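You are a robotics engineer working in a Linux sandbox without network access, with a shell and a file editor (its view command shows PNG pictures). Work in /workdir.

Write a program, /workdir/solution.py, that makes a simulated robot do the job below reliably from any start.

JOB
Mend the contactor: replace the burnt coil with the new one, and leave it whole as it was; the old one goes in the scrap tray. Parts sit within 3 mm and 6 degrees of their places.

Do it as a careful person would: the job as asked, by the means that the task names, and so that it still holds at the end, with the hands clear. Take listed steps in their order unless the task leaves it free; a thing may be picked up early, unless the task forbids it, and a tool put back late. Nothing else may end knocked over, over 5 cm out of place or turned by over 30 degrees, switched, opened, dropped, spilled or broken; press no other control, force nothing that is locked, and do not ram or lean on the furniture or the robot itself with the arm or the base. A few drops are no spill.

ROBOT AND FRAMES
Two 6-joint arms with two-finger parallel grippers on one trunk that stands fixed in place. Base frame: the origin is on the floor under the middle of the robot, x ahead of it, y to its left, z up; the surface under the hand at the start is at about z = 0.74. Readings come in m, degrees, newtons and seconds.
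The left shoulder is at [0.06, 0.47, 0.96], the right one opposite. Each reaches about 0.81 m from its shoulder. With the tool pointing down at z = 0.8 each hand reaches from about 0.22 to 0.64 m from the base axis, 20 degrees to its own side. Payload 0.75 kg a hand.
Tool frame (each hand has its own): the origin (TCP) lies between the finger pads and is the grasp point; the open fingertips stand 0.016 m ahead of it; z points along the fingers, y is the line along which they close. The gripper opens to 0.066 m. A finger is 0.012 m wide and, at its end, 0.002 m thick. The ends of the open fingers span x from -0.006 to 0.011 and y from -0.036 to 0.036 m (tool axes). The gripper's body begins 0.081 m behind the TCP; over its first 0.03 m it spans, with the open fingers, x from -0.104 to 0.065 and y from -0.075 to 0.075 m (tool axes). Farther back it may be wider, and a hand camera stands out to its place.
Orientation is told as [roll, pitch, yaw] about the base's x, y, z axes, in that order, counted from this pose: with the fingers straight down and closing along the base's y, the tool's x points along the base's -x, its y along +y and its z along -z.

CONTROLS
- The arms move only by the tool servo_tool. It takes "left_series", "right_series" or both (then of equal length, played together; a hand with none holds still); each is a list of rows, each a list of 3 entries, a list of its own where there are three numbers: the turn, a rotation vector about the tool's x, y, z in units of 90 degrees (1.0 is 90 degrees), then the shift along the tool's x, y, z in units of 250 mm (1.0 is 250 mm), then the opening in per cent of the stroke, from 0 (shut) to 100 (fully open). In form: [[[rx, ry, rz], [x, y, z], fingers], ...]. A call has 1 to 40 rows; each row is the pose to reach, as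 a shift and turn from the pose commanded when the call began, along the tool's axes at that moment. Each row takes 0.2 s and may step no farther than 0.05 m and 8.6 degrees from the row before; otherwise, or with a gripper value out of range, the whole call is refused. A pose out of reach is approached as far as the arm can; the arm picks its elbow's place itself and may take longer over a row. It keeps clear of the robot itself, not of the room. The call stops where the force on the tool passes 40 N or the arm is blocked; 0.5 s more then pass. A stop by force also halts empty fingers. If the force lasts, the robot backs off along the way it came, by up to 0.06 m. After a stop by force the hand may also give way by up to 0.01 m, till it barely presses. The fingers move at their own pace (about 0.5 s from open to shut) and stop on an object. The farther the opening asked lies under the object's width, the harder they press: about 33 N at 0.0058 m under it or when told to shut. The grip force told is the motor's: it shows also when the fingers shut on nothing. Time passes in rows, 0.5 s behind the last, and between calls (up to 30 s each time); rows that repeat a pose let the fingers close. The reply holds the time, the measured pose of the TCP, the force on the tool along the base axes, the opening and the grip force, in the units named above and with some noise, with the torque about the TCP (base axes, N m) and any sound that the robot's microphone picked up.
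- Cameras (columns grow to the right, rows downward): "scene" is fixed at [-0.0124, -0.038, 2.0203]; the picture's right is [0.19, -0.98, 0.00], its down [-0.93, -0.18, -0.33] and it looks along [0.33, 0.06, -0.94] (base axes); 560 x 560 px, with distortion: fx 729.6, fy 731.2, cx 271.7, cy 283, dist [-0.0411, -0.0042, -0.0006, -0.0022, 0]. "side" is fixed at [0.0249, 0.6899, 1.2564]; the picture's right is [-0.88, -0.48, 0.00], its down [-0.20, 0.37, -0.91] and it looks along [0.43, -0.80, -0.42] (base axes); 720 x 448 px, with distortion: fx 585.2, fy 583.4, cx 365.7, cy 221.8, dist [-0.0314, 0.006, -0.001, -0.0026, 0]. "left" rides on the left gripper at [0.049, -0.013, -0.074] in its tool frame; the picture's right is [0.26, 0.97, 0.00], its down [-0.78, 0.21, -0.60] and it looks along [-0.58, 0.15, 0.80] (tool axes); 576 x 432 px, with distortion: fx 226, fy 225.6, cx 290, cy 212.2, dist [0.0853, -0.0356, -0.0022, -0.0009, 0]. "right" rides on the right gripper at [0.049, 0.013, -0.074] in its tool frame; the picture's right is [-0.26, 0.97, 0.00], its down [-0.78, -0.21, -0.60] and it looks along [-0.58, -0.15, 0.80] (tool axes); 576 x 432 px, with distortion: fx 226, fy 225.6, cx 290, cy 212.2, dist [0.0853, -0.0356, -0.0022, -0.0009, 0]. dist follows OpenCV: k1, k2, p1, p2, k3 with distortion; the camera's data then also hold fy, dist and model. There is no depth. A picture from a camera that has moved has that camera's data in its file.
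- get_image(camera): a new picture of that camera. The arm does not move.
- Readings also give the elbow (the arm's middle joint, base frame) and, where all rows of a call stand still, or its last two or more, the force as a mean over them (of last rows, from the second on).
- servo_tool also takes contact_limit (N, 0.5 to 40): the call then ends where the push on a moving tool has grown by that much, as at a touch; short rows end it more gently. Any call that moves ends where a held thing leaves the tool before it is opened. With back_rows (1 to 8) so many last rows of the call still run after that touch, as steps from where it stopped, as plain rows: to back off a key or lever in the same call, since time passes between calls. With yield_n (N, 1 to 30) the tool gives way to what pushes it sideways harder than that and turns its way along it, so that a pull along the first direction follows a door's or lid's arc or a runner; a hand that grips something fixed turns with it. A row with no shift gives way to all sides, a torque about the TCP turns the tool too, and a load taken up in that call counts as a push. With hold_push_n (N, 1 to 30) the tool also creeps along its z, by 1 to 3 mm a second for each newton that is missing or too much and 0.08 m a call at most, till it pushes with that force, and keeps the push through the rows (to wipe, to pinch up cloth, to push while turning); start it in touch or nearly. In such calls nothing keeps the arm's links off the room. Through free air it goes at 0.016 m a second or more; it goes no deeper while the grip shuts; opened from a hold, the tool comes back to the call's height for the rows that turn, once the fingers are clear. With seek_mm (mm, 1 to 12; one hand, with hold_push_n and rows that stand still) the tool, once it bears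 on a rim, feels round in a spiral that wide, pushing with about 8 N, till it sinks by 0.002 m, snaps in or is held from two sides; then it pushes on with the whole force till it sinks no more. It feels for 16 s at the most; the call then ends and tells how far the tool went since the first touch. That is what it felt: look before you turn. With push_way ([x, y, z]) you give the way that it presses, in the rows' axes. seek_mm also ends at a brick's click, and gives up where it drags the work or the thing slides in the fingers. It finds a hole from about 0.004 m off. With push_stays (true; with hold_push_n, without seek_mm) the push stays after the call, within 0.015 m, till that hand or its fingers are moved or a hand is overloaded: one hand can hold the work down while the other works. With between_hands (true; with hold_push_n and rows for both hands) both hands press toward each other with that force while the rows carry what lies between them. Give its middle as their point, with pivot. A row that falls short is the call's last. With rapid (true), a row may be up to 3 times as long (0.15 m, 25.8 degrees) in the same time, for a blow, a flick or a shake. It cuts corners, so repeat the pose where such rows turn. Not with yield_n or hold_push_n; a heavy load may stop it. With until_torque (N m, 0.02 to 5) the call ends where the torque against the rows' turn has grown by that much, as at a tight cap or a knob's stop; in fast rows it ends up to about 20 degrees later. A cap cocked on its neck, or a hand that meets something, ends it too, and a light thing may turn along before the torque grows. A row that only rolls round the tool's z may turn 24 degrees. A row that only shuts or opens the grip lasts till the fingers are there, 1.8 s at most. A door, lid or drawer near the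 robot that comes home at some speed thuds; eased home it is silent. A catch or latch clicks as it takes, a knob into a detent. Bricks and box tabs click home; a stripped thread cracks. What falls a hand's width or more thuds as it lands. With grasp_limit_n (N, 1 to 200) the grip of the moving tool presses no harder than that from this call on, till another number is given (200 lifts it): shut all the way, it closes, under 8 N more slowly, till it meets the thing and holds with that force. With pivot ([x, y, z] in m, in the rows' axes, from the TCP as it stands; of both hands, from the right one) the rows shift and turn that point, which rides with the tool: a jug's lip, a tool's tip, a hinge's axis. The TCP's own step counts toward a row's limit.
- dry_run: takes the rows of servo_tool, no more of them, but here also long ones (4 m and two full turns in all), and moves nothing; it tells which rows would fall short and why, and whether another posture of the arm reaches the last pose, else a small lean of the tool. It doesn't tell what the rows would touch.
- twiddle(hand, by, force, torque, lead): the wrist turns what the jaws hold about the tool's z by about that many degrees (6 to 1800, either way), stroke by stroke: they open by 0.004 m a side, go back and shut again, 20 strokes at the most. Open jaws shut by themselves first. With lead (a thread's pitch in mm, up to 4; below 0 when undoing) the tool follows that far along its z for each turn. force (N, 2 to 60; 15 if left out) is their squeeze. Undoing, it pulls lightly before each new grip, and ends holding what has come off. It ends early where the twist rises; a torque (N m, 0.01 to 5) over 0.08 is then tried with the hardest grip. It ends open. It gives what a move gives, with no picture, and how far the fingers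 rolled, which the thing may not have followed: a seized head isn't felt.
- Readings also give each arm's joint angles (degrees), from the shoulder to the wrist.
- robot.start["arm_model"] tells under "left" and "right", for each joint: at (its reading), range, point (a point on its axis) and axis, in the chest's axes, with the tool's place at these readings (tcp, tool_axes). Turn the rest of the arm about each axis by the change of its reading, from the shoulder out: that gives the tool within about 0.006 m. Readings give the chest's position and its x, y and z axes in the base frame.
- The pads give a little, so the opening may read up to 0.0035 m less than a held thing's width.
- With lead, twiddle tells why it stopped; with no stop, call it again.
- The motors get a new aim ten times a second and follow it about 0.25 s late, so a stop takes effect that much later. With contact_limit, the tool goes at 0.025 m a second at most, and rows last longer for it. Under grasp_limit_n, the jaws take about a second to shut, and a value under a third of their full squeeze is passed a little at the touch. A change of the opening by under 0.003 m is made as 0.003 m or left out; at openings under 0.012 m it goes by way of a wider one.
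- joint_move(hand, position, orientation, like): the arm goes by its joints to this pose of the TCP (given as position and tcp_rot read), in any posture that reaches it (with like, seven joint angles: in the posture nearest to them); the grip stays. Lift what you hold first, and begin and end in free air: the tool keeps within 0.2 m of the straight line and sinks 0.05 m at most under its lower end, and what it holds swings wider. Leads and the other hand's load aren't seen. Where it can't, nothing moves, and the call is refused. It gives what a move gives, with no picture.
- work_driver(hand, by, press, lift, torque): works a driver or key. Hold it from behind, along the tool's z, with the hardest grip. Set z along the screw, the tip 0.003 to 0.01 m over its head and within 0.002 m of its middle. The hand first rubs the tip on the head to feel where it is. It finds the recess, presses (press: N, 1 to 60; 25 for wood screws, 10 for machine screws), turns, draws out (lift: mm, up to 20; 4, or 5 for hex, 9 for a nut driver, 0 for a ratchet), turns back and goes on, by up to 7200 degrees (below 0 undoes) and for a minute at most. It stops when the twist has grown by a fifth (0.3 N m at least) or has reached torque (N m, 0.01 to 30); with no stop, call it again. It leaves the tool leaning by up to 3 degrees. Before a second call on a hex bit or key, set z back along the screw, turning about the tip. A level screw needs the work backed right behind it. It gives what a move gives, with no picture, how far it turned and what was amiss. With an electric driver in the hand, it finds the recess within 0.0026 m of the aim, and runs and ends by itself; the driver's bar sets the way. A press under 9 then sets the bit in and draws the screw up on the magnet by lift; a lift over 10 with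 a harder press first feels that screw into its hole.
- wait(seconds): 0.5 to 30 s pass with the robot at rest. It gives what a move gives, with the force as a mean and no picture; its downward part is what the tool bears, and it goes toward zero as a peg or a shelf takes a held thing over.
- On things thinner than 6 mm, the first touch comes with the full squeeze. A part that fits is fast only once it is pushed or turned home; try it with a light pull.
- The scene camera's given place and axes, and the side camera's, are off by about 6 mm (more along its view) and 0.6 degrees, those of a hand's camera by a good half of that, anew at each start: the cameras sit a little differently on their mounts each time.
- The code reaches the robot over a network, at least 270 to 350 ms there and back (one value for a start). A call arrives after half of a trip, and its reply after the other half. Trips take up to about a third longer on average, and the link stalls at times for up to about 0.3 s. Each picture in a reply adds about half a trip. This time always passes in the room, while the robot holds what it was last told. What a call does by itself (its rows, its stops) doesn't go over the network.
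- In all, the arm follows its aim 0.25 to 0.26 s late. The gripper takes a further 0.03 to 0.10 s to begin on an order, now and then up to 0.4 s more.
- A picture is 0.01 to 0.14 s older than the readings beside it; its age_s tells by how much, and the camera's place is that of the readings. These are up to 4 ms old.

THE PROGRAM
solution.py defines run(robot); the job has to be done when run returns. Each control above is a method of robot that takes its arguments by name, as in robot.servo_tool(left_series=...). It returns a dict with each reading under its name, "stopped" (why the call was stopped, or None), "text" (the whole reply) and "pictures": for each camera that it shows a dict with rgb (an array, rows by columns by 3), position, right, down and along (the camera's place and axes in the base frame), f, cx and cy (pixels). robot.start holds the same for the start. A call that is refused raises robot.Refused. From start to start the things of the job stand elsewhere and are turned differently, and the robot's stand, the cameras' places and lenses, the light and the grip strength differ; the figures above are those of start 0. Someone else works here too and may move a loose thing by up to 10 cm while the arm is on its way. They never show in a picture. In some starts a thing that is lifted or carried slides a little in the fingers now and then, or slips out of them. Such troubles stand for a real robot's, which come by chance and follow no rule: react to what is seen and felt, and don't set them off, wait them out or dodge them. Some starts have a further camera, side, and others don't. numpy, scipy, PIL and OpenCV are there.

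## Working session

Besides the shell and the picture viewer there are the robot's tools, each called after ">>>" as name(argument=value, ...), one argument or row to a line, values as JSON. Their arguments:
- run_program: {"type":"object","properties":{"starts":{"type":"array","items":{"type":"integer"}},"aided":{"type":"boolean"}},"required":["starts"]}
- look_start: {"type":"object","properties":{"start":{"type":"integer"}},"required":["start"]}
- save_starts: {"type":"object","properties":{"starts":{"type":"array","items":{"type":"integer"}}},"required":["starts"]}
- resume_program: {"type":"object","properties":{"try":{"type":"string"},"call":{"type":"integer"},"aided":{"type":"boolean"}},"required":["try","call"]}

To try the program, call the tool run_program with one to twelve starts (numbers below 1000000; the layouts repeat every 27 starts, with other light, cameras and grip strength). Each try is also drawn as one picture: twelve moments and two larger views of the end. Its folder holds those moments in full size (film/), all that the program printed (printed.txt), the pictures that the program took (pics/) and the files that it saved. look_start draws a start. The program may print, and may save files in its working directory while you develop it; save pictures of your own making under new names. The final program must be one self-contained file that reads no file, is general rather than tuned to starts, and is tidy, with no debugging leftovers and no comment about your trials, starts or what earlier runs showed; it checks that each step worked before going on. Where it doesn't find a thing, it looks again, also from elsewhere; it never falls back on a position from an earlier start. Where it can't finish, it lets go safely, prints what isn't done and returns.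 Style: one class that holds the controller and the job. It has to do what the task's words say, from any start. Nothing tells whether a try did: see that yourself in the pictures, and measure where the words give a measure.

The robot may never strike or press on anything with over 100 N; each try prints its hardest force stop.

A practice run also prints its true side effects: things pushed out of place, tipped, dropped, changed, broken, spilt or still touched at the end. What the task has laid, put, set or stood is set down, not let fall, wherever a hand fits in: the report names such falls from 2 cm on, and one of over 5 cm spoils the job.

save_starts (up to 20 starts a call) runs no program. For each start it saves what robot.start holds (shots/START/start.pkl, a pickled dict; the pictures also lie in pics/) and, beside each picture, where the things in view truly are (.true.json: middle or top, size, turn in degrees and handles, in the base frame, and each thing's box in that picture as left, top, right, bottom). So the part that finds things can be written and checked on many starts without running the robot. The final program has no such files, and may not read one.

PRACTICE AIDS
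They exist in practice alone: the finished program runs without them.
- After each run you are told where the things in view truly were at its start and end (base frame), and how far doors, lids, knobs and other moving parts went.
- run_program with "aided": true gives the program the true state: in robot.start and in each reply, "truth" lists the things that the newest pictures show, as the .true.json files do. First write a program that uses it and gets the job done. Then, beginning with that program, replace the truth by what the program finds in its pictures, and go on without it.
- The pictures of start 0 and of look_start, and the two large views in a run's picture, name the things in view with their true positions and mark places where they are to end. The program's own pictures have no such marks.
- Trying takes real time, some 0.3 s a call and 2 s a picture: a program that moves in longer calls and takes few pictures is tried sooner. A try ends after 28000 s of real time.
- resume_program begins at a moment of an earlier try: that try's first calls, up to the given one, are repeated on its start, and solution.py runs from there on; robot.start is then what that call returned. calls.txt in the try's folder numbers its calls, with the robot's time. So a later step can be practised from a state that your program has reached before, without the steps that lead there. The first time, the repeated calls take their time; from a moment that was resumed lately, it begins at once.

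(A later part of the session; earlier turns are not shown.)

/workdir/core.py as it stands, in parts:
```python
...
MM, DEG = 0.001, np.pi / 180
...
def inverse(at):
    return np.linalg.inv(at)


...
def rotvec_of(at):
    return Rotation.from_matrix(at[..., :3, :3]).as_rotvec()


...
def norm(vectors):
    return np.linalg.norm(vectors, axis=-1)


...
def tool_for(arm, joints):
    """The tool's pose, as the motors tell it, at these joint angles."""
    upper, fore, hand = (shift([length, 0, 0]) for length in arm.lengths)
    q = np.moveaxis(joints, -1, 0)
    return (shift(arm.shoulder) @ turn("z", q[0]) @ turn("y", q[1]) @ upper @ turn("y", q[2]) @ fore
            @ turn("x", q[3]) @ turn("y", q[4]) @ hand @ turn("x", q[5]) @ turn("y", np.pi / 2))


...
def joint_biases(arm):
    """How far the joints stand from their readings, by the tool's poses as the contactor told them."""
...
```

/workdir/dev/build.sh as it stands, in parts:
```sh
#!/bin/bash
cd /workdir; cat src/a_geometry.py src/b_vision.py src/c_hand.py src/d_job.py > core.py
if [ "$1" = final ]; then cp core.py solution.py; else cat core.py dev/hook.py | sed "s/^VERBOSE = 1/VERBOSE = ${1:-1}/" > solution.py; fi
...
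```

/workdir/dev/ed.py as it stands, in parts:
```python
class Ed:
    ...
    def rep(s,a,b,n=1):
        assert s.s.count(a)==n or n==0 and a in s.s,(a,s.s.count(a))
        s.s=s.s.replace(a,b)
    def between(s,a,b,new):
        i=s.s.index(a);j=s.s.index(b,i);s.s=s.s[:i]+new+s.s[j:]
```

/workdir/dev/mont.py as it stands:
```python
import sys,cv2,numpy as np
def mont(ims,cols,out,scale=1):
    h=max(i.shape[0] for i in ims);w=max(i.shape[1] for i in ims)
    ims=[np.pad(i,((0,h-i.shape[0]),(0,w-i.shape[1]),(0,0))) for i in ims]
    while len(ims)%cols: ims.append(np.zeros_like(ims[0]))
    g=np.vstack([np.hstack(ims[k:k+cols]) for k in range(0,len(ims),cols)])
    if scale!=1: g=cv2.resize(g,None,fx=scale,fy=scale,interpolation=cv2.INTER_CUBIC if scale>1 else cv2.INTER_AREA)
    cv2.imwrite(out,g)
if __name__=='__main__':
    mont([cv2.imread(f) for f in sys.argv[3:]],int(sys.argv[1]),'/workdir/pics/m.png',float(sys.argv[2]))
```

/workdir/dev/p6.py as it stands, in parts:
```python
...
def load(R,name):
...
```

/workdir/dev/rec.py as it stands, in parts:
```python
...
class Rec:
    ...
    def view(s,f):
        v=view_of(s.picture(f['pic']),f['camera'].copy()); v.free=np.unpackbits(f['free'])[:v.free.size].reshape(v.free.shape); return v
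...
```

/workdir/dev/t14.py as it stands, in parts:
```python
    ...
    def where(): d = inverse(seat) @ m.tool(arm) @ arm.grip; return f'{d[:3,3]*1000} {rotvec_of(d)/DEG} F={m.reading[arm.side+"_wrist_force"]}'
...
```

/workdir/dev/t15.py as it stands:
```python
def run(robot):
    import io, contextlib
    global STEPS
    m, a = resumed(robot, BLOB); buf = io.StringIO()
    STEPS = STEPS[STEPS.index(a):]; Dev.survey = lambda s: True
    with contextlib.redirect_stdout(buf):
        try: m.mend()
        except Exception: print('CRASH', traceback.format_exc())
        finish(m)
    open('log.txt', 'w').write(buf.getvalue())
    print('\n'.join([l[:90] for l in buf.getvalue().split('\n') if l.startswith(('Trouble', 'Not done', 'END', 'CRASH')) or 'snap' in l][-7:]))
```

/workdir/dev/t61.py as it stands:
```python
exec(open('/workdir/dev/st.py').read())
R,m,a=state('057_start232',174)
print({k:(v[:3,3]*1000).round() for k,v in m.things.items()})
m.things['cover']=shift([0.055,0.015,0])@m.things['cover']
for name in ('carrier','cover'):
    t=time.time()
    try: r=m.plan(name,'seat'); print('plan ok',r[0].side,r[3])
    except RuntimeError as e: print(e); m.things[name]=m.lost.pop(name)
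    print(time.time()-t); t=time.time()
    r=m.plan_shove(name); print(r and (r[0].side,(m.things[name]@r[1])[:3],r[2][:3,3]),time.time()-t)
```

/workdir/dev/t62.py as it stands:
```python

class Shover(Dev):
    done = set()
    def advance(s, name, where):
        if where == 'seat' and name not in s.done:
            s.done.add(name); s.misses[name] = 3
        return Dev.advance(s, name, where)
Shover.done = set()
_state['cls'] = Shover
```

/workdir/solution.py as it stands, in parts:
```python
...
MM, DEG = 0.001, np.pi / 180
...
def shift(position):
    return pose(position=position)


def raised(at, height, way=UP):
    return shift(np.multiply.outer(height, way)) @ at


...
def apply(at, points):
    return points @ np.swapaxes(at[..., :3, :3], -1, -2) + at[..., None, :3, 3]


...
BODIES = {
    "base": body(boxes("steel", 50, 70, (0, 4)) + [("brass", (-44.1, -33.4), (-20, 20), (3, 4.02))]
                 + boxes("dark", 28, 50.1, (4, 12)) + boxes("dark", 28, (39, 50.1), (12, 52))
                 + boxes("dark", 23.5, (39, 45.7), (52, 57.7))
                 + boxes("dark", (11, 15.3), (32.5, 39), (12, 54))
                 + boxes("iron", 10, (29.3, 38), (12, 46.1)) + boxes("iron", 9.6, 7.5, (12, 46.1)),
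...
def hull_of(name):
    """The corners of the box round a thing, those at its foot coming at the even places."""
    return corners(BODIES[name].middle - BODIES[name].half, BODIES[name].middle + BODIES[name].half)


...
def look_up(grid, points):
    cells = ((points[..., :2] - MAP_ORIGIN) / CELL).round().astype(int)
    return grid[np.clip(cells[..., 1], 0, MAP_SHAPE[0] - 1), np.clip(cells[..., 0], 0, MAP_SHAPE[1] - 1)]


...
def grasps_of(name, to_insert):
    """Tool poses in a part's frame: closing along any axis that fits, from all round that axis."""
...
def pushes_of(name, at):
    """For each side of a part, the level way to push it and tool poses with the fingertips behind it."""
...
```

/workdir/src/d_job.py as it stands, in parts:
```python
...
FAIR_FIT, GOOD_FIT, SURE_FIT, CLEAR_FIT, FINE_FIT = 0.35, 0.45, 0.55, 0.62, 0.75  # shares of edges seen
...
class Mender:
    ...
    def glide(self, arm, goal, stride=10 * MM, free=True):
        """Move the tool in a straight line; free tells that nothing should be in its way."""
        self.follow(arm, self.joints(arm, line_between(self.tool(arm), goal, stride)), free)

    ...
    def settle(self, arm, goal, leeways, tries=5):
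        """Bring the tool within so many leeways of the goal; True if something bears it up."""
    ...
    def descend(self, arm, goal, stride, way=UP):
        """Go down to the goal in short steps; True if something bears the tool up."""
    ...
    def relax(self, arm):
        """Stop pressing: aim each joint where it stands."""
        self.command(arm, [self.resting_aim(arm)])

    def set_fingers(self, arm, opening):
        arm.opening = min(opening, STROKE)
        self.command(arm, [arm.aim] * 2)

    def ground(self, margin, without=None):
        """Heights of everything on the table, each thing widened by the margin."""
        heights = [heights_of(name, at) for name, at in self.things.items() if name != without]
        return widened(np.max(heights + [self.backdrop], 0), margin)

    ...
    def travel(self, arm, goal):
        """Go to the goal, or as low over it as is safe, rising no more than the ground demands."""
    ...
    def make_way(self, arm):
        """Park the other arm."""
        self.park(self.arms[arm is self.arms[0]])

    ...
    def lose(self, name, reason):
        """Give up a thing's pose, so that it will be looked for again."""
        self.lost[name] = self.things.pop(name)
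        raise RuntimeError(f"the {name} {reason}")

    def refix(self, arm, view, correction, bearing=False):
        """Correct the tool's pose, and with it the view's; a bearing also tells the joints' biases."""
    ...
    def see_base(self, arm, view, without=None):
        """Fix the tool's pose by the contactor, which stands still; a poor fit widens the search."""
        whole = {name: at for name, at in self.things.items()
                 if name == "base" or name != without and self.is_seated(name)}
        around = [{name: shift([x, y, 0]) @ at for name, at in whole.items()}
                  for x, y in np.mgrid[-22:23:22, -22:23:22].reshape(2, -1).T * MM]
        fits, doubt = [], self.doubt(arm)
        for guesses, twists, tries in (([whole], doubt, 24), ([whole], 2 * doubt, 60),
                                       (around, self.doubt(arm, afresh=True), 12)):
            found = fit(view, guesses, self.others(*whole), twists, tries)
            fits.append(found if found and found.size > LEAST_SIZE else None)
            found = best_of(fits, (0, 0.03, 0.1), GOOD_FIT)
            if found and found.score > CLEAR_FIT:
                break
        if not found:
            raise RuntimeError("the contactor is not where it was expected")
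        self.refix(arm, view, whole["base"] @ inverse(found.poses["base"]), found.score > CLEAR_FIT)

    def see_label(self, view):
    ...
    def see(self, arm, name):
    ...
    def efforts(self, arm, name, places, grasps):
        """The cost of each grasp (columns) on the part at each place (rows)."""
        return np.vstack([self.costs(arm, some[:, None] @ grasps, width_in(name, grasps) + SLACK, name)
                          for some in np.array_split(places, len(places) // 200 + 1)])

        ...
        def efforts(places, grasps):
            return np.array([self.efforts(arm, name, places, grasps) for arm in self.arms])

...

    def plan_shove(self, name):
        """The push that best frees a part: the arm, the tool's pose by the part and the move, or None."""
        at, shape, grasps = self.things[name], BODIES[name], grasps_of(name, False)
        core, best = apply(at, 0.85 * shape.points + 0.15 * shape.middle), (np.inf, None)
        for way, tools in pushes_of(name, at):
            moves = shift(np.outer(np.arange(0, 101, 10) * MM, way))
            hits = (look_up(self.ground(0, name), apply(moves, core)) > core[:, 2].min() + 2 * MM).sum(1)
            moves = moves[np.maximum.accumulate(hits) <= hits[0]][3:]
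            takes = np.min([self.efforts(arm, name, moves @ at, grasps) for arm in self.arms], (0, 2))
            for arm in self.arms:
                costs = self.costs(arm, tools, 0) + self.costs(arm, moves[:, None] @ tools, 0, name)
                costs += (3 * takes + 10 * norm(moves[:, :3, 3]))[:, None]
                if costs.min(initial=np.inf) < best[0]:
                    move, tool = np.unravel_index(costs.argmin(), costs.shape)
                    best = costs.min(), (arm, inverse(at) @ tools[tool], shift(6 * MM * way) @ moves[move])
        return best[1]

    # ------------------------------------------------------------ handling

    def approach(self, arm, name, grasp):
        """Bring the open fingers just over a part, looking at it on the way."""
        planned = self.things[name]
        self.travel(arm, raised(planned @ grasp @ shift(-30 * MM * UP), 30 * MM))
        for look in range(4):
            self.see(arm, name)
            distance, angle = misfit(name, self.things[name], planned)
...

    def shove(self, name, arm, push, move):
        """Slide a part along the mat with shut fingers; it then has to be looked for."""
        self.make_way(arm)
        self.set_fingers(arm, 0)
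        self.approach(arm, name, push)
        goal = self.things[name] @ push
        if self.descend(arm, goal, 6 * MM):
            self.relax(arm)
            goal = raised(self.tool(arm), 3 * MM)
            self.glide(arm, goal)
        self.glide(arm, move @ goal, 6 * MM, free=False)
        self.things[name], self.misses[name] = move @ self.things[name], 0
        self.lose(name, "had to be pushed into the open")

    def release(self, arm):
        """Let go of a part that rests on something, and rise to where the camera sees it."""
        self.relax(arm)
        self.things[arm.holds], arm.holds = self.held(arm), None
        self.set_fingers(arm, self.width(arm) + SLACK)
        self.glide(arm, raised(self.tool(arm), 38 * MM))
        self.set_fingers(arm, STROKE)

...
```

```bash
cd /workdir; for s in 232 219 226; do echo "=== $s"; grep -v '^     mv\|^   fit\|mount\|SEARCH\|entered\|sunk\|SEATED\|grip moved' runs/059_start$s/log.txt | awk '/NEIGHBOURS/{f=1} f' | cut -c1-170 | head -42; done; grep -n -A8 "SHOVE armature" runs/059_start232/log.txt | sed -n 1,22p | cut -c1-200
```

```text
=== 232
  t=175 NEIGHBOURS {}
t=175 SHOVE new coil ('right', array([ 352.42, -207.38,  764.  ]), array([-0., -0., -1.]), array([-35.98,  -1.17,   0.  ]))
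  t=187 grip 0.0 F=[7.4, 7.6, -3.9] skew=[ 0.1  -0.38 -0.19] off=[-6.27  5.75  2.57] bias=[-0.06 -0.05 -0.03  1.5  -0.34  3.36]
  t=201 descend touch=False e=[-0.38  0.3   0.18] F=[0.6, -0.3, 5.2]
Trouble: the new coil had to be pushed into the open.
t=221 call 126 p22 PLAN new coil->seat right via=aside up=[0. 0. 1.]>[0. 0. 1.] from [ 272.28 -211.56  770.  ] lean -0 span 0.335 roll -46 to [257.5  20.  770. ] lean -0 
  t=250 descend touch=False e=[0.58 0.85 0.26] F=[1.9, 1.3, 5.7]
  t=253 grip 47.4 F=[-4.5, -5.3, 5.4] skew=[ 0.83  0.21 -0.18] off=[-6.21  6.01  1.26] bias=[-0.07 -0.05  0.04  1.46 -0.43  3.39]
  t=266 descend touch=True e=[ 0.36  0.49 24.39] F=[-1.9, -6.7, 11.7]
t=271 call 150 p26 PLAN new coil->seat left via=seat up=[-0.  0.  1.]>[0. 0. 1.] from [261.35  21.17 770.16] lean 10 span 0.508 roll 124 to [392.68  57.82 782.16] lean 10
  t=306 descend touch=False e=[ 0.63  0.28 -0.31] F=[-2.3, 6.9, 4.7]
  t=309 grip 47.4 F=[-4.8, 9.8, 5.5] skew=[-0.11  0.13  0.2 ] off=[-1.02 15.47  2.7 ] bias=[ 1.72 -0.13 -0.02 -5.02  2.08 -1.23]
  t=340 descend touch=True e=[ 0.76 -0.51  8.93] F=[-0.8, 0.5, 12.2]
  t=350 NEIGHBOURS {}
t=350 SHOVE armature ('left', array([302.12, 245.24, 764.  ]), array([ 0.,  0., -1.]), array([  0.49, -36.  ,   0.  ]))
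  t=361 grip 0.0 F=[6.3, -9.8, -4.5] skew=[ 0.36 -0.05  0.39] off=[-8.79 14.13  9.46] bias=[ 2.48  0.02  0.4  -5.13  1.58 -0.4 ]
Trouble: the armature is not where it was expected.
  t=391 NEIGHBOURS {}
t=391 SHOVE armature ('left', array([295.97, 248.02, 764.  ]), array([ 0.,  0., -1.]), array([  1.31, -45.98,   0.  ]))
  t=402 grip 0.0 F=[0.3, -0.4, -5.0] skew=[ 0.41 -0.08  0.39] off=[-9.27 11.86 13.06] bias=[ 2.69  0.2   0.87 -5.13  0.99 -0.24]
Trouble: the armature is not where it was expected.
  t=432 NEIGHBOURS {}
t=432 SHOVE armature ('left', array([296.23, 248.09, 764.  ]), array([ 0.,  0., -1.]), array([  1.15, -45.99,   0.  ]))
  t=442 grip 0.0 F=[8.3, -11.6, -3.9] skew=[ 0.42 -0.02  0.34] off=[-9.47 10.91 14.6 ] bias=[ 2.76  0.28  1.09 -5.1   0.72 -0.23]
Trouble: the armature is not where it was expected.
  t=472 NEIGHBOURS {}
t=472 SHOVE armature ('left', array([296.31, 247.95, 764.  ]), array([ 0.,  0., -1.]), array([  1.15, -45.99,   0.  ]))
  t=482 grip 0.0 F=[8.5, -12.2, -4.6] skew=[ 0.41 -0.08  0.25] off=[-8.99 10.43 15.54] bias=[ 2.77  0.33  1.23 -5.06  0.56 -0.28]
Trouble: the armature is not where it was expected.
  t=512 NEIGHBOURS {}
t=512 SHOVE armature ('left', array([295.84, 247.83, 764.  ]), array([ 0.,  0., -1.]), array([  1.32, -45.98,   0.  ]))
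  t=522 grip 0.0 F=[7.3, -10.2, -5.3] skew=[ 0.41 -0.01  0.27] off=[-8.99 10.13 16.12] bias=[ 2.77  0.36  1.33 -5.03  0.47 -0.33]
Trouble: the armature is not where it was expected.
  t=551 NEIGHBOURS {}
t=551 SHOVE armature ('left', array([295.89, 247.83, 764.  ]), array([ 0.,  0., -1.]), array([  1.31, -45.98,   0.  ]))
  t=562 grip 0.0 F=[6.3, -8.3, -3.8] skew=[ 0.35 -0.04  0.26] off=[-8.92  9.75 16.53] bias=[ 2.77  0.38  1.39 -5.    0.4  -0.37]
Trouble: the armature is not where it was expected.
  t=592 NEIGHBOURS {}
t=592 SHOVE armature ('left', array([296.09, 247.95, 764.  ]), array([ 0.,  0., -1.]), array([  1.19, -45.98,   0.  ]))
  t=602 grip 0.0 F=[6.3, -10.2, -4.8] skew=[ 0.35 -0.06  0.22] off=[-8.71  9.57 16.94] bias=[ 2.77  0.4   1.44 -4.98  0.35 -0.41]
Trouble: the armature is not where it was expected.
  t=632 NEIGHBOURS {}
=== 219
  t=159 NEIGHBOURS {}
t=159 SHOVE new coil ('right', array([ 327.84, -130.13,  763.29]), array([-0.14, -0.1 , -0.98]), array([-25.82,  38.07,   0.  ]))
  t=174 grip 0.0 F=[-2.2, -3.9, 1.8] skew=[-0.44  0.06 -0.31] off=[ 1.93 12.58  4.84] bias=[-0.18  0.01 -0.07 -0.36  1.89 -2.73]
  t=186 descend touch=False e=[-0.37 -0.64  0.32] F=[-5.8, -4.8, 5.0]
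  t=189 call 105 HEARD None STOP stopped in row 8 (right hand): the force on the tool passed its limit at 40 N (the readings are from after the stop); the commanded pose 
Trouble: stopped in row 8 (right hand): the force on the tool passed its limit at 40 N (the readings are from after the stop); the commanded pose is now the measured one.
  t=197 NEIGHBOURS {}
t=197 SHOVE new coil ('right', array([ 325.78, -130.53,  763.29]), array([-0.14, -0.1 , -0.98]), array([-25.69,  38.16,   0.  ]))
  t=210 grip 0.0 F=[2.5, 3.0, -5.5] skew=[-0.37  0.04 -0.3 ] off=[ 1.18 13.34  5.  ] bias=[-0.32  0.04 -0.05 -0.36  1.93 -2.82]
  t=223 descend touch=False e=[-0.9   0.35  1.47] F=[-3.1, -2.9, 4.7]
Trouble: the new coil had to be pushed into the open.
  t=243 p24 PERCH new coil [350.28   6.68 768.  ] 0.88
t=243 call 131 p25 PLAN new coil->seat right via=aside up=[0. 0. 1.]>[0. 0. 1.] from [272.46 -69.25 768.22] lean -15 span 0.437 roll 90 to [ 263.54 -113.87  768.74] lean 
  t=284 descend touch=False e=[-1.31 -0.55 -1.29] F=[-1.6, -2.9, 4.8]
  t=287 grip 45.3 F=[-6.1, -7.3, 5.3] skew=[-0.13 -0.84 -0.24] off=[ 1.34 13.5   1.49] bias=[-0.32  0.04 -0.05 -0.36  1.93 -2.82]
  t=289 call 145 HEARD None STOP stopped in row 7 (right hand): the held thing left the tool; the commanded pose is now the measured one F=[4.2, 7.0, 0.7] w=0.0
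Trouble: the new coil left the fingers.
t=307 call 153 p29 PLAN new coil->seat right via=seat up=[0. 0. 1.]>[0. 0. 1.] from [264.57 -68.05 770.  ] lean -0 span 0.451 roll -157 to [350.28   4.18 782.  ] lean -0 
Trouble: the new coil is not where it was expected.
  t=361 p32 PERCH new coil [350.28   6.68 768.  ] 0.00
  t=405 NEIGHBOURS {}
t=405 call 171 p35 PLAN new coil->seat left via=seat up=[0. 0. 1.]>[0. 0. 1.] from [230.15 -11.38 770.11] lean -20 span 0.543 roll -95 to [356.06  15.94 782.11] lean -20 
  t=439 descend touch=False e=[-1.04  1.18 -0.72] F=[-8.4, 16.5, 6.2]
  t=444 grip 51.3 F=[-1.0, 2.1, 4.9] skew=[0.33 0.31 0.12] off=[ 2.75 11.83  3.29] bias=[ 0.76 -0.07 -0.02 -2.03  1.23  1.75]
Trouble: the new coil is wedged askew in the fingers.
  UNSEEN grip
  t=459 descend touch=True e=[-0.37 -0.18 29.59] F=[3.0, -3.9, 16.2]
t=468 call 201 p40 PLAN new coil->seat left via=seat up=[-0.  0.  1.]>[0. 0. 1.] from [264.45 177.29 769.29] lean -10 span 0.379 roll -45 to [350.28  12.27 781.29] lean -
  t=481 descend touch=False e=[-0.87 -0.3  -0.31] F=[0.0, 0.2, 6.1]
  t=485 grip 47.4 F=[2.3, -2.5, 6.1] skew=[-0.54 -0.19 -0.06] off=[ 0.84 13.64  2.54] bias=[ 0.76 -0.07 -0.02 -2.03  1.23  1.75]
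  t=490 call 217 HEARD None STOP stopped in row 5 (left hand): the held thing left the tool; the commanded pose is now the measured one F=[-1.3, 2.6, -0.2] w=0.0
Trouble: the new coil left the fingers.
t=507 call 225 p45 PLAN new coil->seat left via=seat up=[0. 0. 1.]>[0. 0. 1.] from [266.1  180.89 769.29] lean -10 span 0.377 roll -44 to [350.28  12.27 781.29] lean -10 
  t=534 descend touch=False e=[-0.59 -0.17 -0.72] F=[0.0, 2.1, 5.3]
  t=536 grip 47.4 F=[-1.5, 1.8, 6.3] skew=[-0.83 -0.11 -0.15] off=[ 0.58 11.6   4.95] bias=[ 0.98  0.09  0.43 -2.07  0.68  1.98]
  t=564 descend touch=True e=[ 0.92 -0.01  9.31] F=[-8.9, 13.0, 12.0]
  t=581 NEIGHBOURS {}
t=581 SHOVE armature ('right', array([ 461.44, -168.59,  764.16]), array([ 0.  ,  0.17, -0.98]), array([ -0., -86.,   0.]))
  t=597 grip 0.0 F=[0.1, 0.0, 2.5] skew=[-0.38 -0.05 -0.2 ] off=[ 1.07 13.18  5.39] bias=[-0.34  0.12 -0.14 -0.29  1.96 -2.83]
  t=610 descend touch=False e=[-1.29 -1.08 -0.53] F=[-8.5, -6.9, 5.5]
Trouble: the armature had to be pushed into the open.
t=630 call 283 p57 PLAN armature->seat right via=seat up=[0. 0. 1.]>[0. 0. 1.] from [ 416.9  -291.41  765.45] lean -10 span 0.409 roll 2 to [344.5    0.71 811.55] lean -1
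=== 226
  t=152 NEIGHBOURS {}
t=152 SHOVE new coil ('left', array([350.65,  58.8 , 764.  ]), array([ 0.,  0., -1.]), array([-12.55, -33.74,   0.  ]))
  t=162 grip 0.0 F=[5.7, -9.7, -4.9] skew=[-0.22 -0.64 -0.13] off=[7.6  4.41 2.29] bias=[ 0.67  0.17 -0.35 -5.75  0.43 -2.22]
  t=176 descend touch=False e=[-0.52  2.09 -0.33] F=[-6.1, 10.8, 3.8]
Trouble: the new coil had to be pushed into the open.
t=197 call 112 p22 PLAN new coil->seat left via=aside up=[0. 0. 1.]>[0. 0. 1.] from [318.02 -13.31 770.16] lean 10 span 0.522 roll -46 to [340.    20.66 770.16] lean 10 s
  t=230 descend touch=False e=[ 0.15 -1.41  0.42] F=[-1.1, 0.4, 4.8]
  t=236 grip 45.3 F=[-7.9, 16.7, 4.1] skew=[-0.6  -0.34  0.23] off=[14.69  6.52  3.58] bias=[ 0.67  0.17 -0.35 -5.75  0.43 -2.22]
  t=247 descend touch=True e=[ 0.92 -0.5  23.71] F=[-4.4, 5.7, 10.7]
t=253 call 139 p26 PLAN new coil->seat left via=seat up=[0. 0. 1.]>[0. 0. 1.] from [340.58  17.85 770.16] lean 10 span 0.515 roll -67 to [504.93 138.41 782.16] lean 10 sp
  t=270 descend touch=False e=[ 0.02 -0.38  0.62] F=[-3.8, 7.7, 4.7]
  t=271 grip 47.3 F=[-1.4, 0.3, 6.5] skew=[-0.69 -0.44  0.23] off=[14.69  6.52  3.6 ] bias=[ 0.67  0.17 -0.35 -5.75  0.43 -2.22]
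  t=295 descend touch=True e=[ 1.28 -0.37  8.82] F=[-2.1, 3.1, 14.5]
  t=306 NEIGHBOURS {}
t=306 SHOVE armature ('left', array([382.77, 315.48, 764.  ]), array([ 0.,  0., -1.]), array([-36. ,   0.5,   0. ]))
  t=314 grip 0.0 F=[9.6, -4.3, -4.0] skew=[-0.3  -0.26  0.52] off=[4.54 2.83 5.47] bias=[ 1.4  -0.    0.23 -5.94  0.14 -1.44]
  t=325 descend touch=False e=[0.53 0.39 0.67] F=[1.6, 0.3, 5.4]
Trouble: the armature had to be pushed into the open.
t=351 call 191 p38 PLAN armature->seat left via=seat up=[0. 0. 1.]>[0. 0. 1.] from [321.03 328.06 762.74] lean -15 span 0.276 roll -73 to [505.02 144.82 808.84] lean -15 
  t=375 descend touch=True e=[ 0.73  1.28 23.8 ] F=[-8.0, 8.7, 26.8]
  t=378 descend touch=False e=[-0.11 -0.27  2.39] F=[4.9, -1.7, -10.9]
  t=384 grip 19.4 F=[1.0, -1.6, 4.8] skew=[-0.02 -0.37  0.42] off=[5.05 1.12 4.58] bias=[ 1.59 -0.1   0.79 -5.99 -0.34 -1.27]
  t=407 descend touch=True e=[ 0.87 -1.01  8.43] F=[-9.2, 4.7, 18.2]
  t=419 NEIGHBOURS {}
t=419 SHOVE carrier ('left', array([492.81, 297.1 , 764.  ]), array([ 0.,  0., -1.]), array([-36. ,   0.3,   0. ]))
  t=427 grip 0.0 F=[11.9, -5.6, -3.8] skew=[ 0.16 -0.5   0.04] off=[8.05 1.93 6.62] bias=[ 1.59 -0.18  0.68 -5.96 -0.22 -1.24]
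  t=438 descend touch=False e=[ 0.15  0.14 -0.33] F=[-9.9, 3.1, 5.5]
Trouble: the carrier had to be pushed into the open.
t=457 call 249 p49 PLAN carrier->seat left via=seat up=[0. 0. 1.]>[0. 0. 1.] from [424.6  306.91 764.03] lean 15 span 0.381 roll 95 to [504.95 139.99 817.03] lean 15 span
  t=479 descend touch=False e=[ 1.63 -0.55  1.36] F=[0.1, 0.4, 4.7]
  t=482 grip 31.2 F=[-2.8, 0.3, 5.0] skew=[-0.21 -0.08 -0.08] off=[10.78 -1.79  4.07] bias=[ 1.56 -0.17  0.72 -5.91 -0.29 -1.27]
  t=504 descend touch=True e=[ 1.13 -0.36  7.92] F=[-9.1, 5.9, 13.1]
  t=515 NEIGHBOURS {}
t=515 SHOVE cover ('left', array([359.74,  84.06, 763.29]), array([-0.  ,  0.17, -0.98]), array([-0., 36.,  0.]))
  t=522 grip 0.0 F=[3.2, -3.3, -6.3] skew=[-0.27 -0.05 -0.49] off=[6.51 1.24 8.71] bias=[ 1.5  -0.17  0.86 -5.92 -0.45 -1.28]
  t=538 descend touch=False e=[ 0.45 -0.62  0.16] F=[-2.4, 2.9, 4.9]
Trouble: the cover had to be pushed into the open.
t=558 call 305 p60 PLAN cover->seat left via=seat up=[0. 0. 1.]>[0. 0. 1.] from [356.74 204.54 770.16] lean 10 span 0.376 roll 65 to [505.23 160.41 822.16] lean 10 span 0
  t=586 descend touch=False e=[0.69 0.19 0.73] F=[-3.2, 2.9, 5.6]
  t=590 grip 55.0 F=[-4.3, 3.5, 3.4] skew=[-0.26 -0.51 -0.13] off=[10.21 -2.36  5.62] bias=[ 1.48 -0.15  0.91 -5.92 -0.52 -1.28]
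  t=607 descend touch=True e=[ 0.42 -0.15  9.28] F=[-16.3, 12.2, 14.4]
  t=617 grip 0.0 F=[5.9, -4.1, -6.1] skew=[-0.99 -0.2  -0.  ] off=[9.65 1.17 7.16] bias=[ 1.51 -0.13  0.91 -5.99 -0.58 -1.22]
329:t=350 SHOVE armature ('left', array([302.12, 245.24, 764.  ]), array([ 0.,  0., -1.]), array([  0.49, -36.  ,   0.  ]))
330-  t=361 grip 0.0 F=[6.3, -9.8, -4.5] skew=[ 0.36 -0.05  0.39] off=[-8.79 14.13  9.46] bias=[ 2.48  0.02  0.4  -5.13  1.58 -0.4 ]
331-     mv t=364 travel n=10 z=85.8 e=[ 1.75 -0.7   1.78] want=[  5.09  -0.14  10.11   0.55 -10.    45.61] miss=[ 0.06 -0.12 -0.29  0.13  0.19  0.09] F=[9.4, -11.4, -5.6]
332-   fit p34 ['armature'] s=0.81 n=45 u=0.2 d=[-1.12 -1.03  0.01] r=[ 0.    0.   -0.17]
333-     mv t=367 glide n=5 z=40.7 e=[-0.71 -0.39 -0.31] want=[-0.3   6.7   1.32 -0.2  -7.81 -0.07] miss=[-0.12  0.19 -0.27 -0.01  0.48  0.17] F=[1.2, -0.7, 6.0]
334-   fit none ['armature']
335-Trouble: the armature is not where it was expected.
336-     mv t=371 glide n=4 z=70.7 e=[-0.68 -0.25 -0.12] want=[ 0.   -4.66 -0.59  0.05  5.25 -0.06] miss=[-0.06 -0.12  0.24 -0.13 -0.32  0.16] F=[-1.3, 0.6, -10.2]
337-     mv t=379 travel n=14 z=241.8 e=[ 1.62 -1.12  1.77] want=[ 41.45 -29.2   -0.5   -0.35  29.36 -47.44] miss=[-0.25 -0.   -0.36  0.06  0.04 -0.06] F=[5.0, -1.3, -7.6]
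--
379:t=391 SHOVE armature ('left', array([295.97, 248.02, 764.  ]), array([ 0.,  0., -1.]), array([  1.31, -45.98,   0.  ]))
380-  t=402 grip 0.0 F=[0.3, -0.4, -5.0] skew=[ 0.41 -0.08  0.39] off=[-9.27 11.86 13.06] bias=[ 2.69  0.2   0.87 -5.13  0.99 -0.24]
381-     mv t=404 travel n=10 z=84.4 e=[-0.07  0.75  0.43] want=[ 4.82 -0.79 10.04 -0.35 -8.48 44.19] miss=[ 0.07 -0.03 -0.07  0.05  0.33 -0.09] F=[10.2, -11.9, -7.2]
382-   fit p39 ['armature'] s=0.72 n=28 u=1.2 d=[ 4.03 -3.12  0.03] r=[ 0.   -0.   -1.18]
383-     mv t=407 glide n=5 z=42.2 e=[ 0.6  -0.82  1.17] want=[ 0.14  7.49 -0.28 -0.11 -7.44  1.55] miss=[ 0.04 -0.11 -0.16 -0.2   0.18  0.05] F=[-9.2, 7.7, 5.6]
384-   fit none ['armature']
385-Trouble: the armature is not where it was expected.
386-     mv t=412 glide n=4 z=71.7 e=[ 0.1  -1.41 -0.49] want=[-0.   -4.71 -0.57  0.02  5.27 -0.03] miss=[ 0.13  0.26 -0.31 -0.75  0.16  0.83] F=[-1.8, 0.1, -11.4]
387-     mv t=419 travel n=14 z=243.1 e=[0.43 0.23 3.14] want=[ 41.2  -29.23  -0.21   0.28  29.01 -47.5 ] miss=[-0.02 -0.63 -0.02  0.11 -0.12 -0.3 ] F=[4.7, -1.7, -6.7]
--
427:t=432 SHOVE armature ('left', array([296.23, 248.09, 764.  ]), array([ 0.,  0., -1.]), array([  1.15, -45.99,   0.  ]))
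428-  t=442 grip 0.0 F=[8.3, -11.6, -3.9] skew=[ 0.42 -0.02  0.34] off=[-9.47 10.91 14.6 ] bias=[ 2.76  0.28  1.09 -5.1   0.72 -0.23]
```

```bash
cd /workdir; cat > dev/t63.py <<'EOF'
exec(open('/workdir/dev/rec.py').read())
import zlib
rows=[];D=[]
for f in sorted(glob.glob('/workdir/runs/0[45][0-9]_*/record.pkl')):
    st=pickle.load(open(f,'rb'))['states']
    if not st: continue
    S=pickle.loads(zlib.decompress(st[max(st)][2]))
    base=S['rest']['things'].get('base')
    if base is None: continue
    for a in S['arms']:
        arm=SimpleNamespace(**a); B=list(arm.bearings)
        if not B: continue
        d=np.array([norm((t@arm.mount)[:3,3]-base[:3,3]) for q,t in B]); D+=list(d)
        close=[b for b,x in zip(B,d) if x<0.27]
        if len(close)==len(B) or len(close)<2: continue
        test=[(q,t) for q,t in arm.fixes if not any(np.array_equal(q,p) for p,_ in B) and t[2,3]<0.80]
        if len(test)<2: continue
        out=[]
        for bs in (B,close):
            arm.bearings=bs; bias=joint_biases(arm)
            off=np.mean([(t-tool_for(arm,q+bias))[:3,3] for q,t in close],0)
            r=[np.append(rotvec_of(t@inverse(tool_for(arm,q+bias)))[:2]/DEG,((t-tool_for(arm,q+bias))[:3,3]-off)[2]*1000) for q,t in test]
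            r=np.array(r); out+=[np.sqrt((r[:,:2]**2).sum(1).mean()),np.sqrt((r[:,2]**2).mean())]
        rows.append([len(B)-len(close)]+out)
rows=np.array(rows); print(np.histogram(D,np.arange(.1,.5,.02))[0])
for lo,hi in ((1,1),(2,3),(4,99)):
    k=(rows[:,0]>=lo)&(rows[:,0]<=hi); print(lo,hi,k.sum(),'all: tilt,z | close: tilt,z',rows[k,1:].mean(0))
EOF
python3 dev/t63.py
```

```text
Traceback (most recent call last):
  File "/workdir/dev/t63.py", line 11, in <module>
    arm=SimpleNamespace(**a); B=list(arm.bearings)
                                     ^^^^^^^^^^^^
AttributeError: 'types.SimpleNamespace' object has no attribute 'bearings'
```

```bash
cd /workdir; sed -i "s/B=list(arm.bearings)/B=list(getattr(arm,'bearings',[]))/" dev/t63.py; python3 dev/t63.py
```

```text
[  0  18 270 722 361 326  49  46  22  57   6  19  11   8  10   2   0   1   4]
1 1 11 all: tilt,z | close: tilt,z [0.66 1.35 0.67 1.26]
2 3 3 all: tilt,z | close: tilt,z [0.66 1.47 0.64 1.4 ]
4 99 7 all: tilt,z | close: tilt,z [0.72 2.13 0.63 1.43]
```

```bash
cd /workdir; python3 - <<'EOF'
exec(open('/workdir/dev/ed.py').read())
with Ed('src/d_job.py') as e:
    e.rep('''        self.refix(arm, view, whole["base"] @ inverse(found.poses["base"]), found.score > CLEAR_FIT)
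''','''        bearing = found.score > CLEAR_FIT and norm((view.camera - whole["base"])[:3, 3]) < 0.27
        self.refix(arm, view, whole["base"] @ inverse(found.poses["base"]), bearing)
''',1)
    e.between('''    def plan_shove(self, name):''','''    # ------------------------------------------------------------ handling''','''    def plan_shove(self, name):
        """The push that best frees a part: the arm, the tool's pose by the part and the move, or None."""
        at, shape, grasps = self.things[name], BODIES[name], grasps_of(name, False)
        core, foot = apply(at, 0.9 * shape.points + 0.1 * shape.middle), apply(at, hull_of(name))[:, 2].min()
        best = np.inf, None
        for way, tools in pushes_of(name, at):
            moves = shift(np.outer(np.arange(0, 101, 10) * MM, way))
            hits = (look_up(self.ground(0, name), apply(moves, core)) > foot + 2 * MM).sum(1)
            takes = np.min([self.efforts(arm, name, moves @ at, grasps) for arm in self.arms], (0, 2))
            worth = (np.maximum.accumulate(hits) <= hits[0]) & (norm(moves[:, :3, 3]) > 25 * MM)
            gains = np.where(worth, 3 * takes + 10 * norm(moves[:, :3, 3]), np.inf)
            for arm in self.arms:
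                along = np.maximum.accumulate(self.costs(arm, moves[:, None] @ tools, 0, name))
                costs = self.costs(arm, tools, 0) + along + gains[:, None]
                if costs.min() < best[0]:
                    move, tool = np.unravel_index(costs.argmin(), costs.shape)
                    best = costs.min(), (arm, inverse(at) @ tools[tool], shift(6 * MM * way) @ moves[move])
        return best[1]

''')
    e.between('''    def shove(self, name, arm, push, move):''','''    def release(self, arm):''','''    def shove(self, name, arm, push, move):
        """Slide a part along the mat with shut fingers; it then has to be looked for."""
        self.misses[name] = 0
        self.make_way(arm)
        self.travel(arm, raised(self.things[name] @ push, 45 * MM))
        self.see(arm, name)
        goal = self.things[name] @ push
        self.set_fingers(arm, 0)
        self.settle(arm, raised(goal, 36 * MM), 3)
        if self.descend(arm, goal, 6 * MM):
            self.relax(arm)
            goal = raised(self.tool(arm), 3 * MM)
            self.glide(arm, goal)
        self.glide(arm, move @ goal, 6 * MM, free=False)
        self.things[name] = move @ self.things[name]
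        self.lose(name, "had to be pushed into the open")

''')
EOF
sed -i 's/gains/ends/g' src/d_job.py; grep -n "ends" src/d_job.py | head -20; awk 'length>108' src/*.py; dev/build.sh 2; python3 dev/t61.py;  cat dev/t62.py >> solution.py
```

```text
451:        """Fit a part in any of the ways in which it may have come to rest on or aendst other things."""
466:        """Look round a place for a part in, on or aendst other things. Gives a score and the pose."""
623:        Where no one grasp serves well at both ends, the part stops on the mat and is taken anew. A
634:        ends, end_costs = self.goals(name, where)
635:        drops = efforts(ends, grasps) + end_costs[:, None]
648:                costs, ends, where = picks + drops, spots[keep], "aside"
652:        return self.arms[side], takes[cants[side, 0, grasp], grasp], ends[end], where
664:            ends = np.where(worth, 3 * takes + 10 * norm(moves[:, :3, 3]), np.inf)
667:                costs = self.costs(arm, tools, 0) + along + ends[:, None]
        core, foot = apply(at, 0.9 * shape.points + 0.1 * shape.middle), apply(at, hull_of(name))[:, 2].min()
1642 core.py
{'base': array([393.,  57., 740.]), 'tray': array([ 366., -105.,  740.]), 'cover': array([380., 240., 740.]), 'carrier': array([481., 261., 740.]), 'burnt coil': array([ 366., -104.,  744.]), 'new coil': array([393.,  58., 752.]), 'armature': array([393.,  57., 786.])}
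the carrier can't be taken as it lies
2.9331252574920654
('left', array([[ 0.01, -1.  ,  0.  ,  0.48],
       [-0.98, -0.01, -0.17,  0.31],
       [ 0.17, -0.  , -0.98,  0.76]]), array([ 0. , -0.1,  0. ])) 0.3599975109100342
plan ok left seat
0.7956075668334961
('left', array([[-0.01,  1.  ,  0.  ,  0.43],
       [ 1.  ,  0.01, -0.09,  0.32],
       [-0.09, -0.  , -1.  ,  0.76]]), array([ 0.  , -0.06,  0.  ])) 0.3632993698120117
```

```bash
cd /workdir; sed -i 's/aendst/against/g' src/d_job.py; python3 - <<'EOF'
exec(open('/workdir/dev/ed.py').read())
with Ed('src/d_job.py') as e:
    e.rep('''        core, foot = apply(at, 0.9 * shape.points + 0.1 * shape.middle), apply(at, hull_of(name))[:, 2].min()
        best = np.inf, None
''','''        core, best = apply(at, 0.9 * shape.points + 0.1 * shape.middle), (np.inf, None)
        foot = apply(at, hull_of(name))[:, 2].min()
''',1)
EOF
diff src_v057/d_job.py src/d_job.py | grep -c against; sed "s/    STEPS = STEPS/    m.misses[a[0]] = 3\n    STEPS = STEPS/" dev/t15.py > dev/t15s.py; python3 dev/resume.py 057_start232 174 dev/t15s.py 2
```

```text
0
1642 core.py
```

>>> resume_program(
  try="057_start232",
  call=174,
)

```text
start 232: the program ran to its end; ended at 1012 s after 441 calls; force stops 0; side effects: none; picture: runs/060_start232/film.png
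truly, at the start (base frame, m): new coil middle [0.314, -0.221, 0.755], turned 91.0 degrees; arc cover middle [0.4, 0.045, 0.809], turned -90.0 degrees; burnt coil middle [0.4, 0.045, 0.767], turned -90.0 degrees; scrap tray top [0.373, -0.114, 0.744], turned -84.0 degrees; scrap tray middle [0.373, -0.114, 0.755], turned -84.0 degrees; leaflet middle [0.672, 0.016, 0.873], turned -89.0 degrees; blue plug middle [0.325, -0.371, 0.746], turned -90.0 degrees; brown plug middle [0.285, -0.371, 0.746], turned -90.0 degrees; black plug middle [0.365, -0.383, 0.746], turned -90.0 degrees; green plug middle [0.245, -0.383, 0.746], turned -90.0 degrees; grey plug middle [0.205, -0.395, 0.746], turned -90.0 degrees
truly, at the end (base frame, m): new coil middle [0.4, 0.046, 0.767], turned -90.0 degrees; iron armature middle [0.4, 0.044, 0.794], turned -90.0 degrees; contact carrier middle [0.401, 0.044, 0.803], turned -90.0 degrees; arc cover middle [0.425, 0.21, 0.757], turned -16.0 degrees; burnt coil middle [0.371, -0.113, 0.759], turned -175.0 degrees; scrap tray top [0.373, -0.114, 0.744], turned -84.0 degrees; black plug middle [0.365, -0.383, 0.746], turned -90.0 degrees; blue plug middle [0.325, -0.371, 0.746], turned -90.0 degrees; brown plug middle [0.285, -0.371, 0.746], turned -90.0 degrees; green plug middle [0.245, -0.383, 0.746], turned -90.0 degrees; grey plug middle [0.205, -0.395, 0.746], turned -90.0 degrees; wiring chart middle [0.699, -0.47, 0.873], turned -90.0 degrees; scrap tray middle [0.373, -0.114, 0.755], turned -84.0 degrees
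Trouble: the contactor is not where it was expected.
Trouble: the contactor is not where it was expected.
Trouble: the contactor is not where it was expected.
Trouble: the contactor is not where it was expected.
Trouble: the contactor is not where it was expected.
Not done: cover to seat
END t 1011.9 calls 441 pics 96 cpu 188
```

```bash
cd /workdir; grep -v '^     mv\|^   fit\|mount' runs/060_start232/log.txt | cut -c1-200 | head -64
```

```text
  t=290 p0 SEARCH tray
  t=290 p0 SEARCH cover 0.60/446 [421.92 268.64] up=[0. 0. 1.]; 0.55/449 [421.94 264.88] up=[0. 0. 1.]; 0.32/146 [615.96 206.16] up=[0. 0. 1.];
  t=290 p0 SEARCH burnt coil 0.15/144 [667.13 251.56] up=[0. 0. 1.];
  t=290 NEIGHBOURS {'cover': array([41.92, 28.56, -0.  ])}
t=290 SHOVE carrier ('left', array([480.31, 311.42, 763.29]), array([ 0.  , -0.17, -0.98]), array([  0.73, -76.  ,   0.  ]))
  t=304 grip 0.0 F=[2.8, -0.6, 4.3] skew=[-0.42 -1.23  0.14] off=[-5.84 19.21  0.85] bias=[ 1.66 -0.12 -0.04 -4.96  2.07 -1.3 ]
  t=313 descend touch=False e=[-0.37 -0.8   2.7 ] F=[-2.6, 0.8, 4.0]
Trouble: the carrier had to be pushed into the open.
  t=327 p2 SEARCH carrier 0.74/122 [478.64 193.8 ] up=[0. 0. 1.]; 0.45/116 [478.59 215.33] up=[0. 0. 1.]; 0.35/122 [478.69 178.94] up=[0. 0. 1.];
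  t=333 p3 SEARCH carrier 0.67/306 [480.09 196.82] up=[0. 0. 1.]; 0.65/306 [480.11 196.84] up=[0. 0. 1.]; 0.65/306 [480.09 196.84] up=[0. 0. 1.];
  t=340 p4 SEARCH carrier 0.61/286 [480.47 196.21] up=[0. 0. 1.]; 0.60/286 [480.48 196.21] up=[0. 0. 1.]; 0.60/286 [480.52 196.15] up=[0. 0. 1.];
  t=348 p5 SEARCH carrier 0.78/279 [480.52 196.87] up=[0. 0. 1.]; 0.77/280 [480.57 196.84] up=[0. 0. 1.]; 0.77/280 [480.56 196.82] up=[0. 0. 1.];
t=348 call 26 p6 PLAN carrier->seat left via=seat up=[0. 0. 1.]>[0. 0. 1.] from [480.53 195.95 764.15] lean 5 span 0.493 roll 62 to [392.7   56.25 817.15] lean 5 span 0.520 roll 42
  t=366 descend touch=False e=[ 0.15 -0.34  1.01] F=[4.2, -2.7, 5.3]
  t=368 grip 31.5 F=[-7.2, 4.1, 5.8] skew=[0.12 0.07 0.  ] off=[-10.63   9.55   3.95] bias=[ 2.93  0.21 -0.15 -4.97  1.84 -0.01]
  t=379 p10 entered [-1.22  0.42  6.64] [ 0.42  0.43 -0.16]
  t=385 descend touch=True e=[ 0.87 -1.    6.77] F=[-13.3, 15.9, 11.9]
  t=385 sunk True [ 0.76 -0.91 -1.22] [0.2  0.2  0.05]
  t=391 SEATED? carrier [ 0.56 -1.16  0.28] [-0.    0.   -0.06]
t=391 call 52 p12 PLAN cover->seat left via=seat up=[0. 0. 1.]>[0. 0. 1.] from [421.76 289.71 770.15] lean 5 span 0.397 roll 70 to [392.49  78.25 822.15] lean 5 span 0.504 roll 43
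  t=406 descend touch=False e=[ 0.16 -0.82 -0.6 ] F=[-8.4, 3.7, 5.1]
  t=407 grip 55.2 F=[-10.9, 6.0, 5.0] skew=[-0.4  -1.03 -0.06] off=[-6.88  9.56  4.34] bias=[ 2.96  0.25 -0.17 -4.94  1.92 -0.02]
  t=408 p14 grip moved [-1.99  0.12 -0.36] [-0.27 -0.28 -0.46]
Trouble: the contactor is not where it was expected.
  t=434 descend touch=True e=[ 1.12  0.02 28.79] F=[-4.1, 4.8, 12.9]
t=442 call 82 p19 PLAN cover->seat left via=seat up=[-0.  0.  1.]>[0. 0. 1.] from [419.3  225.83 770.15] lean 5 span 0.418 roll -21 to [392.49  78.25 822.15] lean 5 span 0.504 roll 44
  t=453 descend touch=False e=[ 0.61  0.81 -0.28] F=[-3.2, 3.5, 5.3]
  t=458 grip 55.2 F=[3.3, -3.8, 4.4] skew=[ 0.47 -0.67  0.04] off=[-10.93  10.81   4.07] bias=[ 2.96  0.25 -0.17 -4.94  1.92 -0.02]
Trouble: the contactor is not where it was expected.
  t=488 descend touch=True e=[ 1.54 -0.97 23.67] F=[-13.7, 8.7, 10.8]
t=495 call 116 p26 PLAN cover->seat left via=seat up=[-0. -0.  1.]>[0. 0. 1.] from [420.45 225.66 770.15] lean 5 span 0.419 roll -21 to [392.49  78.25 822.15] lean 5 span 0.504 roll 44
  t=506 descend touch=False e=[-0.46  0.19  0.03] F=[-5.4, 2.7, 5.5]
  t=508 grip 55.2 F=[-3.7, 2.9, 7.8] skew=[ 0.53 -0.64  0.04] off=[-10.93  10.81   4.12] bias=[ 2.96  0.25 -0.17 -4.94  1.92 -0.02]
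Trouble: the contactor is not where it was expected.
  t=538 descend touch=True e=[ 0.61 -0.46 23.65] F=[-10.6, 7.4, 13.0]
t=545 call 147 p33 PLAN cover->seat left via=seat up=[-0. -0.  1.]>[0. 0. 1.] from [418.41 225.61 770.15] lean 5 span 0.418 roll -21 to [392.49  78.25 822.15] lean 5 span 0.504 roll 44
  t=555 descend touch=False e=[-0.3   1.17  0.06] F=[-1.4, 1.9, 6.3]
  t=558 grip 55.2 F=[-3.8, 1.7, 6.9] skew=[ 0.57 -0.52  0.03] off=[-10.93  10.81   2.76] bias=[ 2.96  0.25 -0.17 -4.94  1.92 -0.02]
  t=560 p35 grip moved [2.27 0.06 0.98] [-0.2  -0.17 -0.08]
Trouble: the contactor is not where it was expected.
  t=588 descend touch=True e=[ 1.   -0.89 22.5 ] F=[-8.0, 4.7, 19.1]
t=595 call 179 p40 PLAN cover->seat left via=seat up=[-0. -0.  1.]>[0. 0. 1.] from [420.7  225.16 770.15] lean 5 span 0.420 roll -21 to [392.49  78.25 822.15] lean 5 span 0.504 roll 44
  t=605 descend touch=False e=[-0.59  0.81 -1.03] F=[-5.5, 5.3, 6.4]
  t=608 grip 55.2 F=[-3.2, 3.9, 5.1] skew=[ 0.56 -0.51  0.03] off=[-10.93  10.81   4.13] bias=[ 2.96  0.25 -0.17 -4.94  1.92 -0.02]
Trouble: the contactor is not where it was expected.
  t=637 descend touch=True e=[ 1.37 -1.27 22.79] F=[-4.6, 2.7, 11.3]
t=644 call 210 p47 PLAN cover->seat left via=seat up=[-0. -0.  1.]>[0. 0. 1.] from [420.52 224.85 770.15] lean 5 span 0.420 roll -21 to [392.49  78.25 822.15] lean 5 span 0.504 roll 44
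  t=654 descend touch=False e=[ 1.97 -1.17  0.77] F=[-3.9, 3.1, 4.7]
  t=660 grip 55.2 F=[10.8, -9.7, -2.8] skew=[ 0.62 -0.66  0.03] off=[-10.93  10.81   4.27] bias=[ 2.96  0.25 -0.17 -4.94  1.92 -0.02]
Trouble: the contactor is not where it was expected.
  t=692 descend touch=True e=[ 1.02 -0.96 23.73] F=[-1.1, 0.7, 12.2]
t=699 call 244 p54 PLAN cover->seat left via=seat up=[-0.  0.  1.]>[0. 0. 1.] from [420.16 224.61 770.15] lean 5 span 0.420 roll -21 to [392.49  78.25 822.15] lean 5 span 0.504 roll 44
  t=710 descend touch=False e=[ 0.57 -0.1   1.7 ] F=[-3.2, 2.3, 4.5]
  t=713 grip 55.2 F=[-0.1, 0.2, 6.8] skew=[ 0.66 -0.58  0.03] off=[-10.93  10.81   4.3 ] bias=[ 2.96  0.25 -0.17 -4.94  1.92 -0.02]
Trouble: the contactor is not where it was expected.
  t=746 descend touch=True e=[ 1.22 -0.53 22.38] F=[-9.6, 5.6, 11.7]
t=753 call 277 p61 PLAN cover->seat left via=seat up=[-0.  0.  1.]>[0. 0. 1.] from [420.89 224.96 770.15] lean 5 span 0.420 roll -21 to [392.49  78.25 822.15] lean 5 span 0.504 roll 44
  t=764 descend touch=False e=[-1.47  1.18 -0.63] F=[-9.6, 8.1, 4.1]
  t=767 grip 55.2 F=[-4.4, 4.1, 5.7] skew=[ 0.65 -0.59  0.03] off=[-10.93  10.81   4.06] bias=[ 2.96  0.25 -0.17 -4.94  1.92 -0.02]
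Trouble: the contactor is not where it was expected.
  t=799 descend touch=True e=[ 1.07 -0.76 22.36] F=[-6.2, 5.2, 16.5]
t=806 call 310 p68 PLAN cover->seat left via=seat up=[-0.  0.  1.]>[0. 0. 1.] from [420.9  224.75 770.15] lean 5 span 0.420 roll -21 to [392.49  78.25 822.15] lean 5 span 0.504 roll 44
  t=817 descend touch=False e=[0.3  0.66 0.11] F=[1.9, -1.9, 5.1]
  t=820 grip 55.2 F=[-3.5, 2.6, 4.7] skew=[ 0.54 -0.46  0.03] off=[-10.93  10.81   4.35] bias=[ 2.96  0.25 -0.17 -4.94  1.92 -0.02]
```

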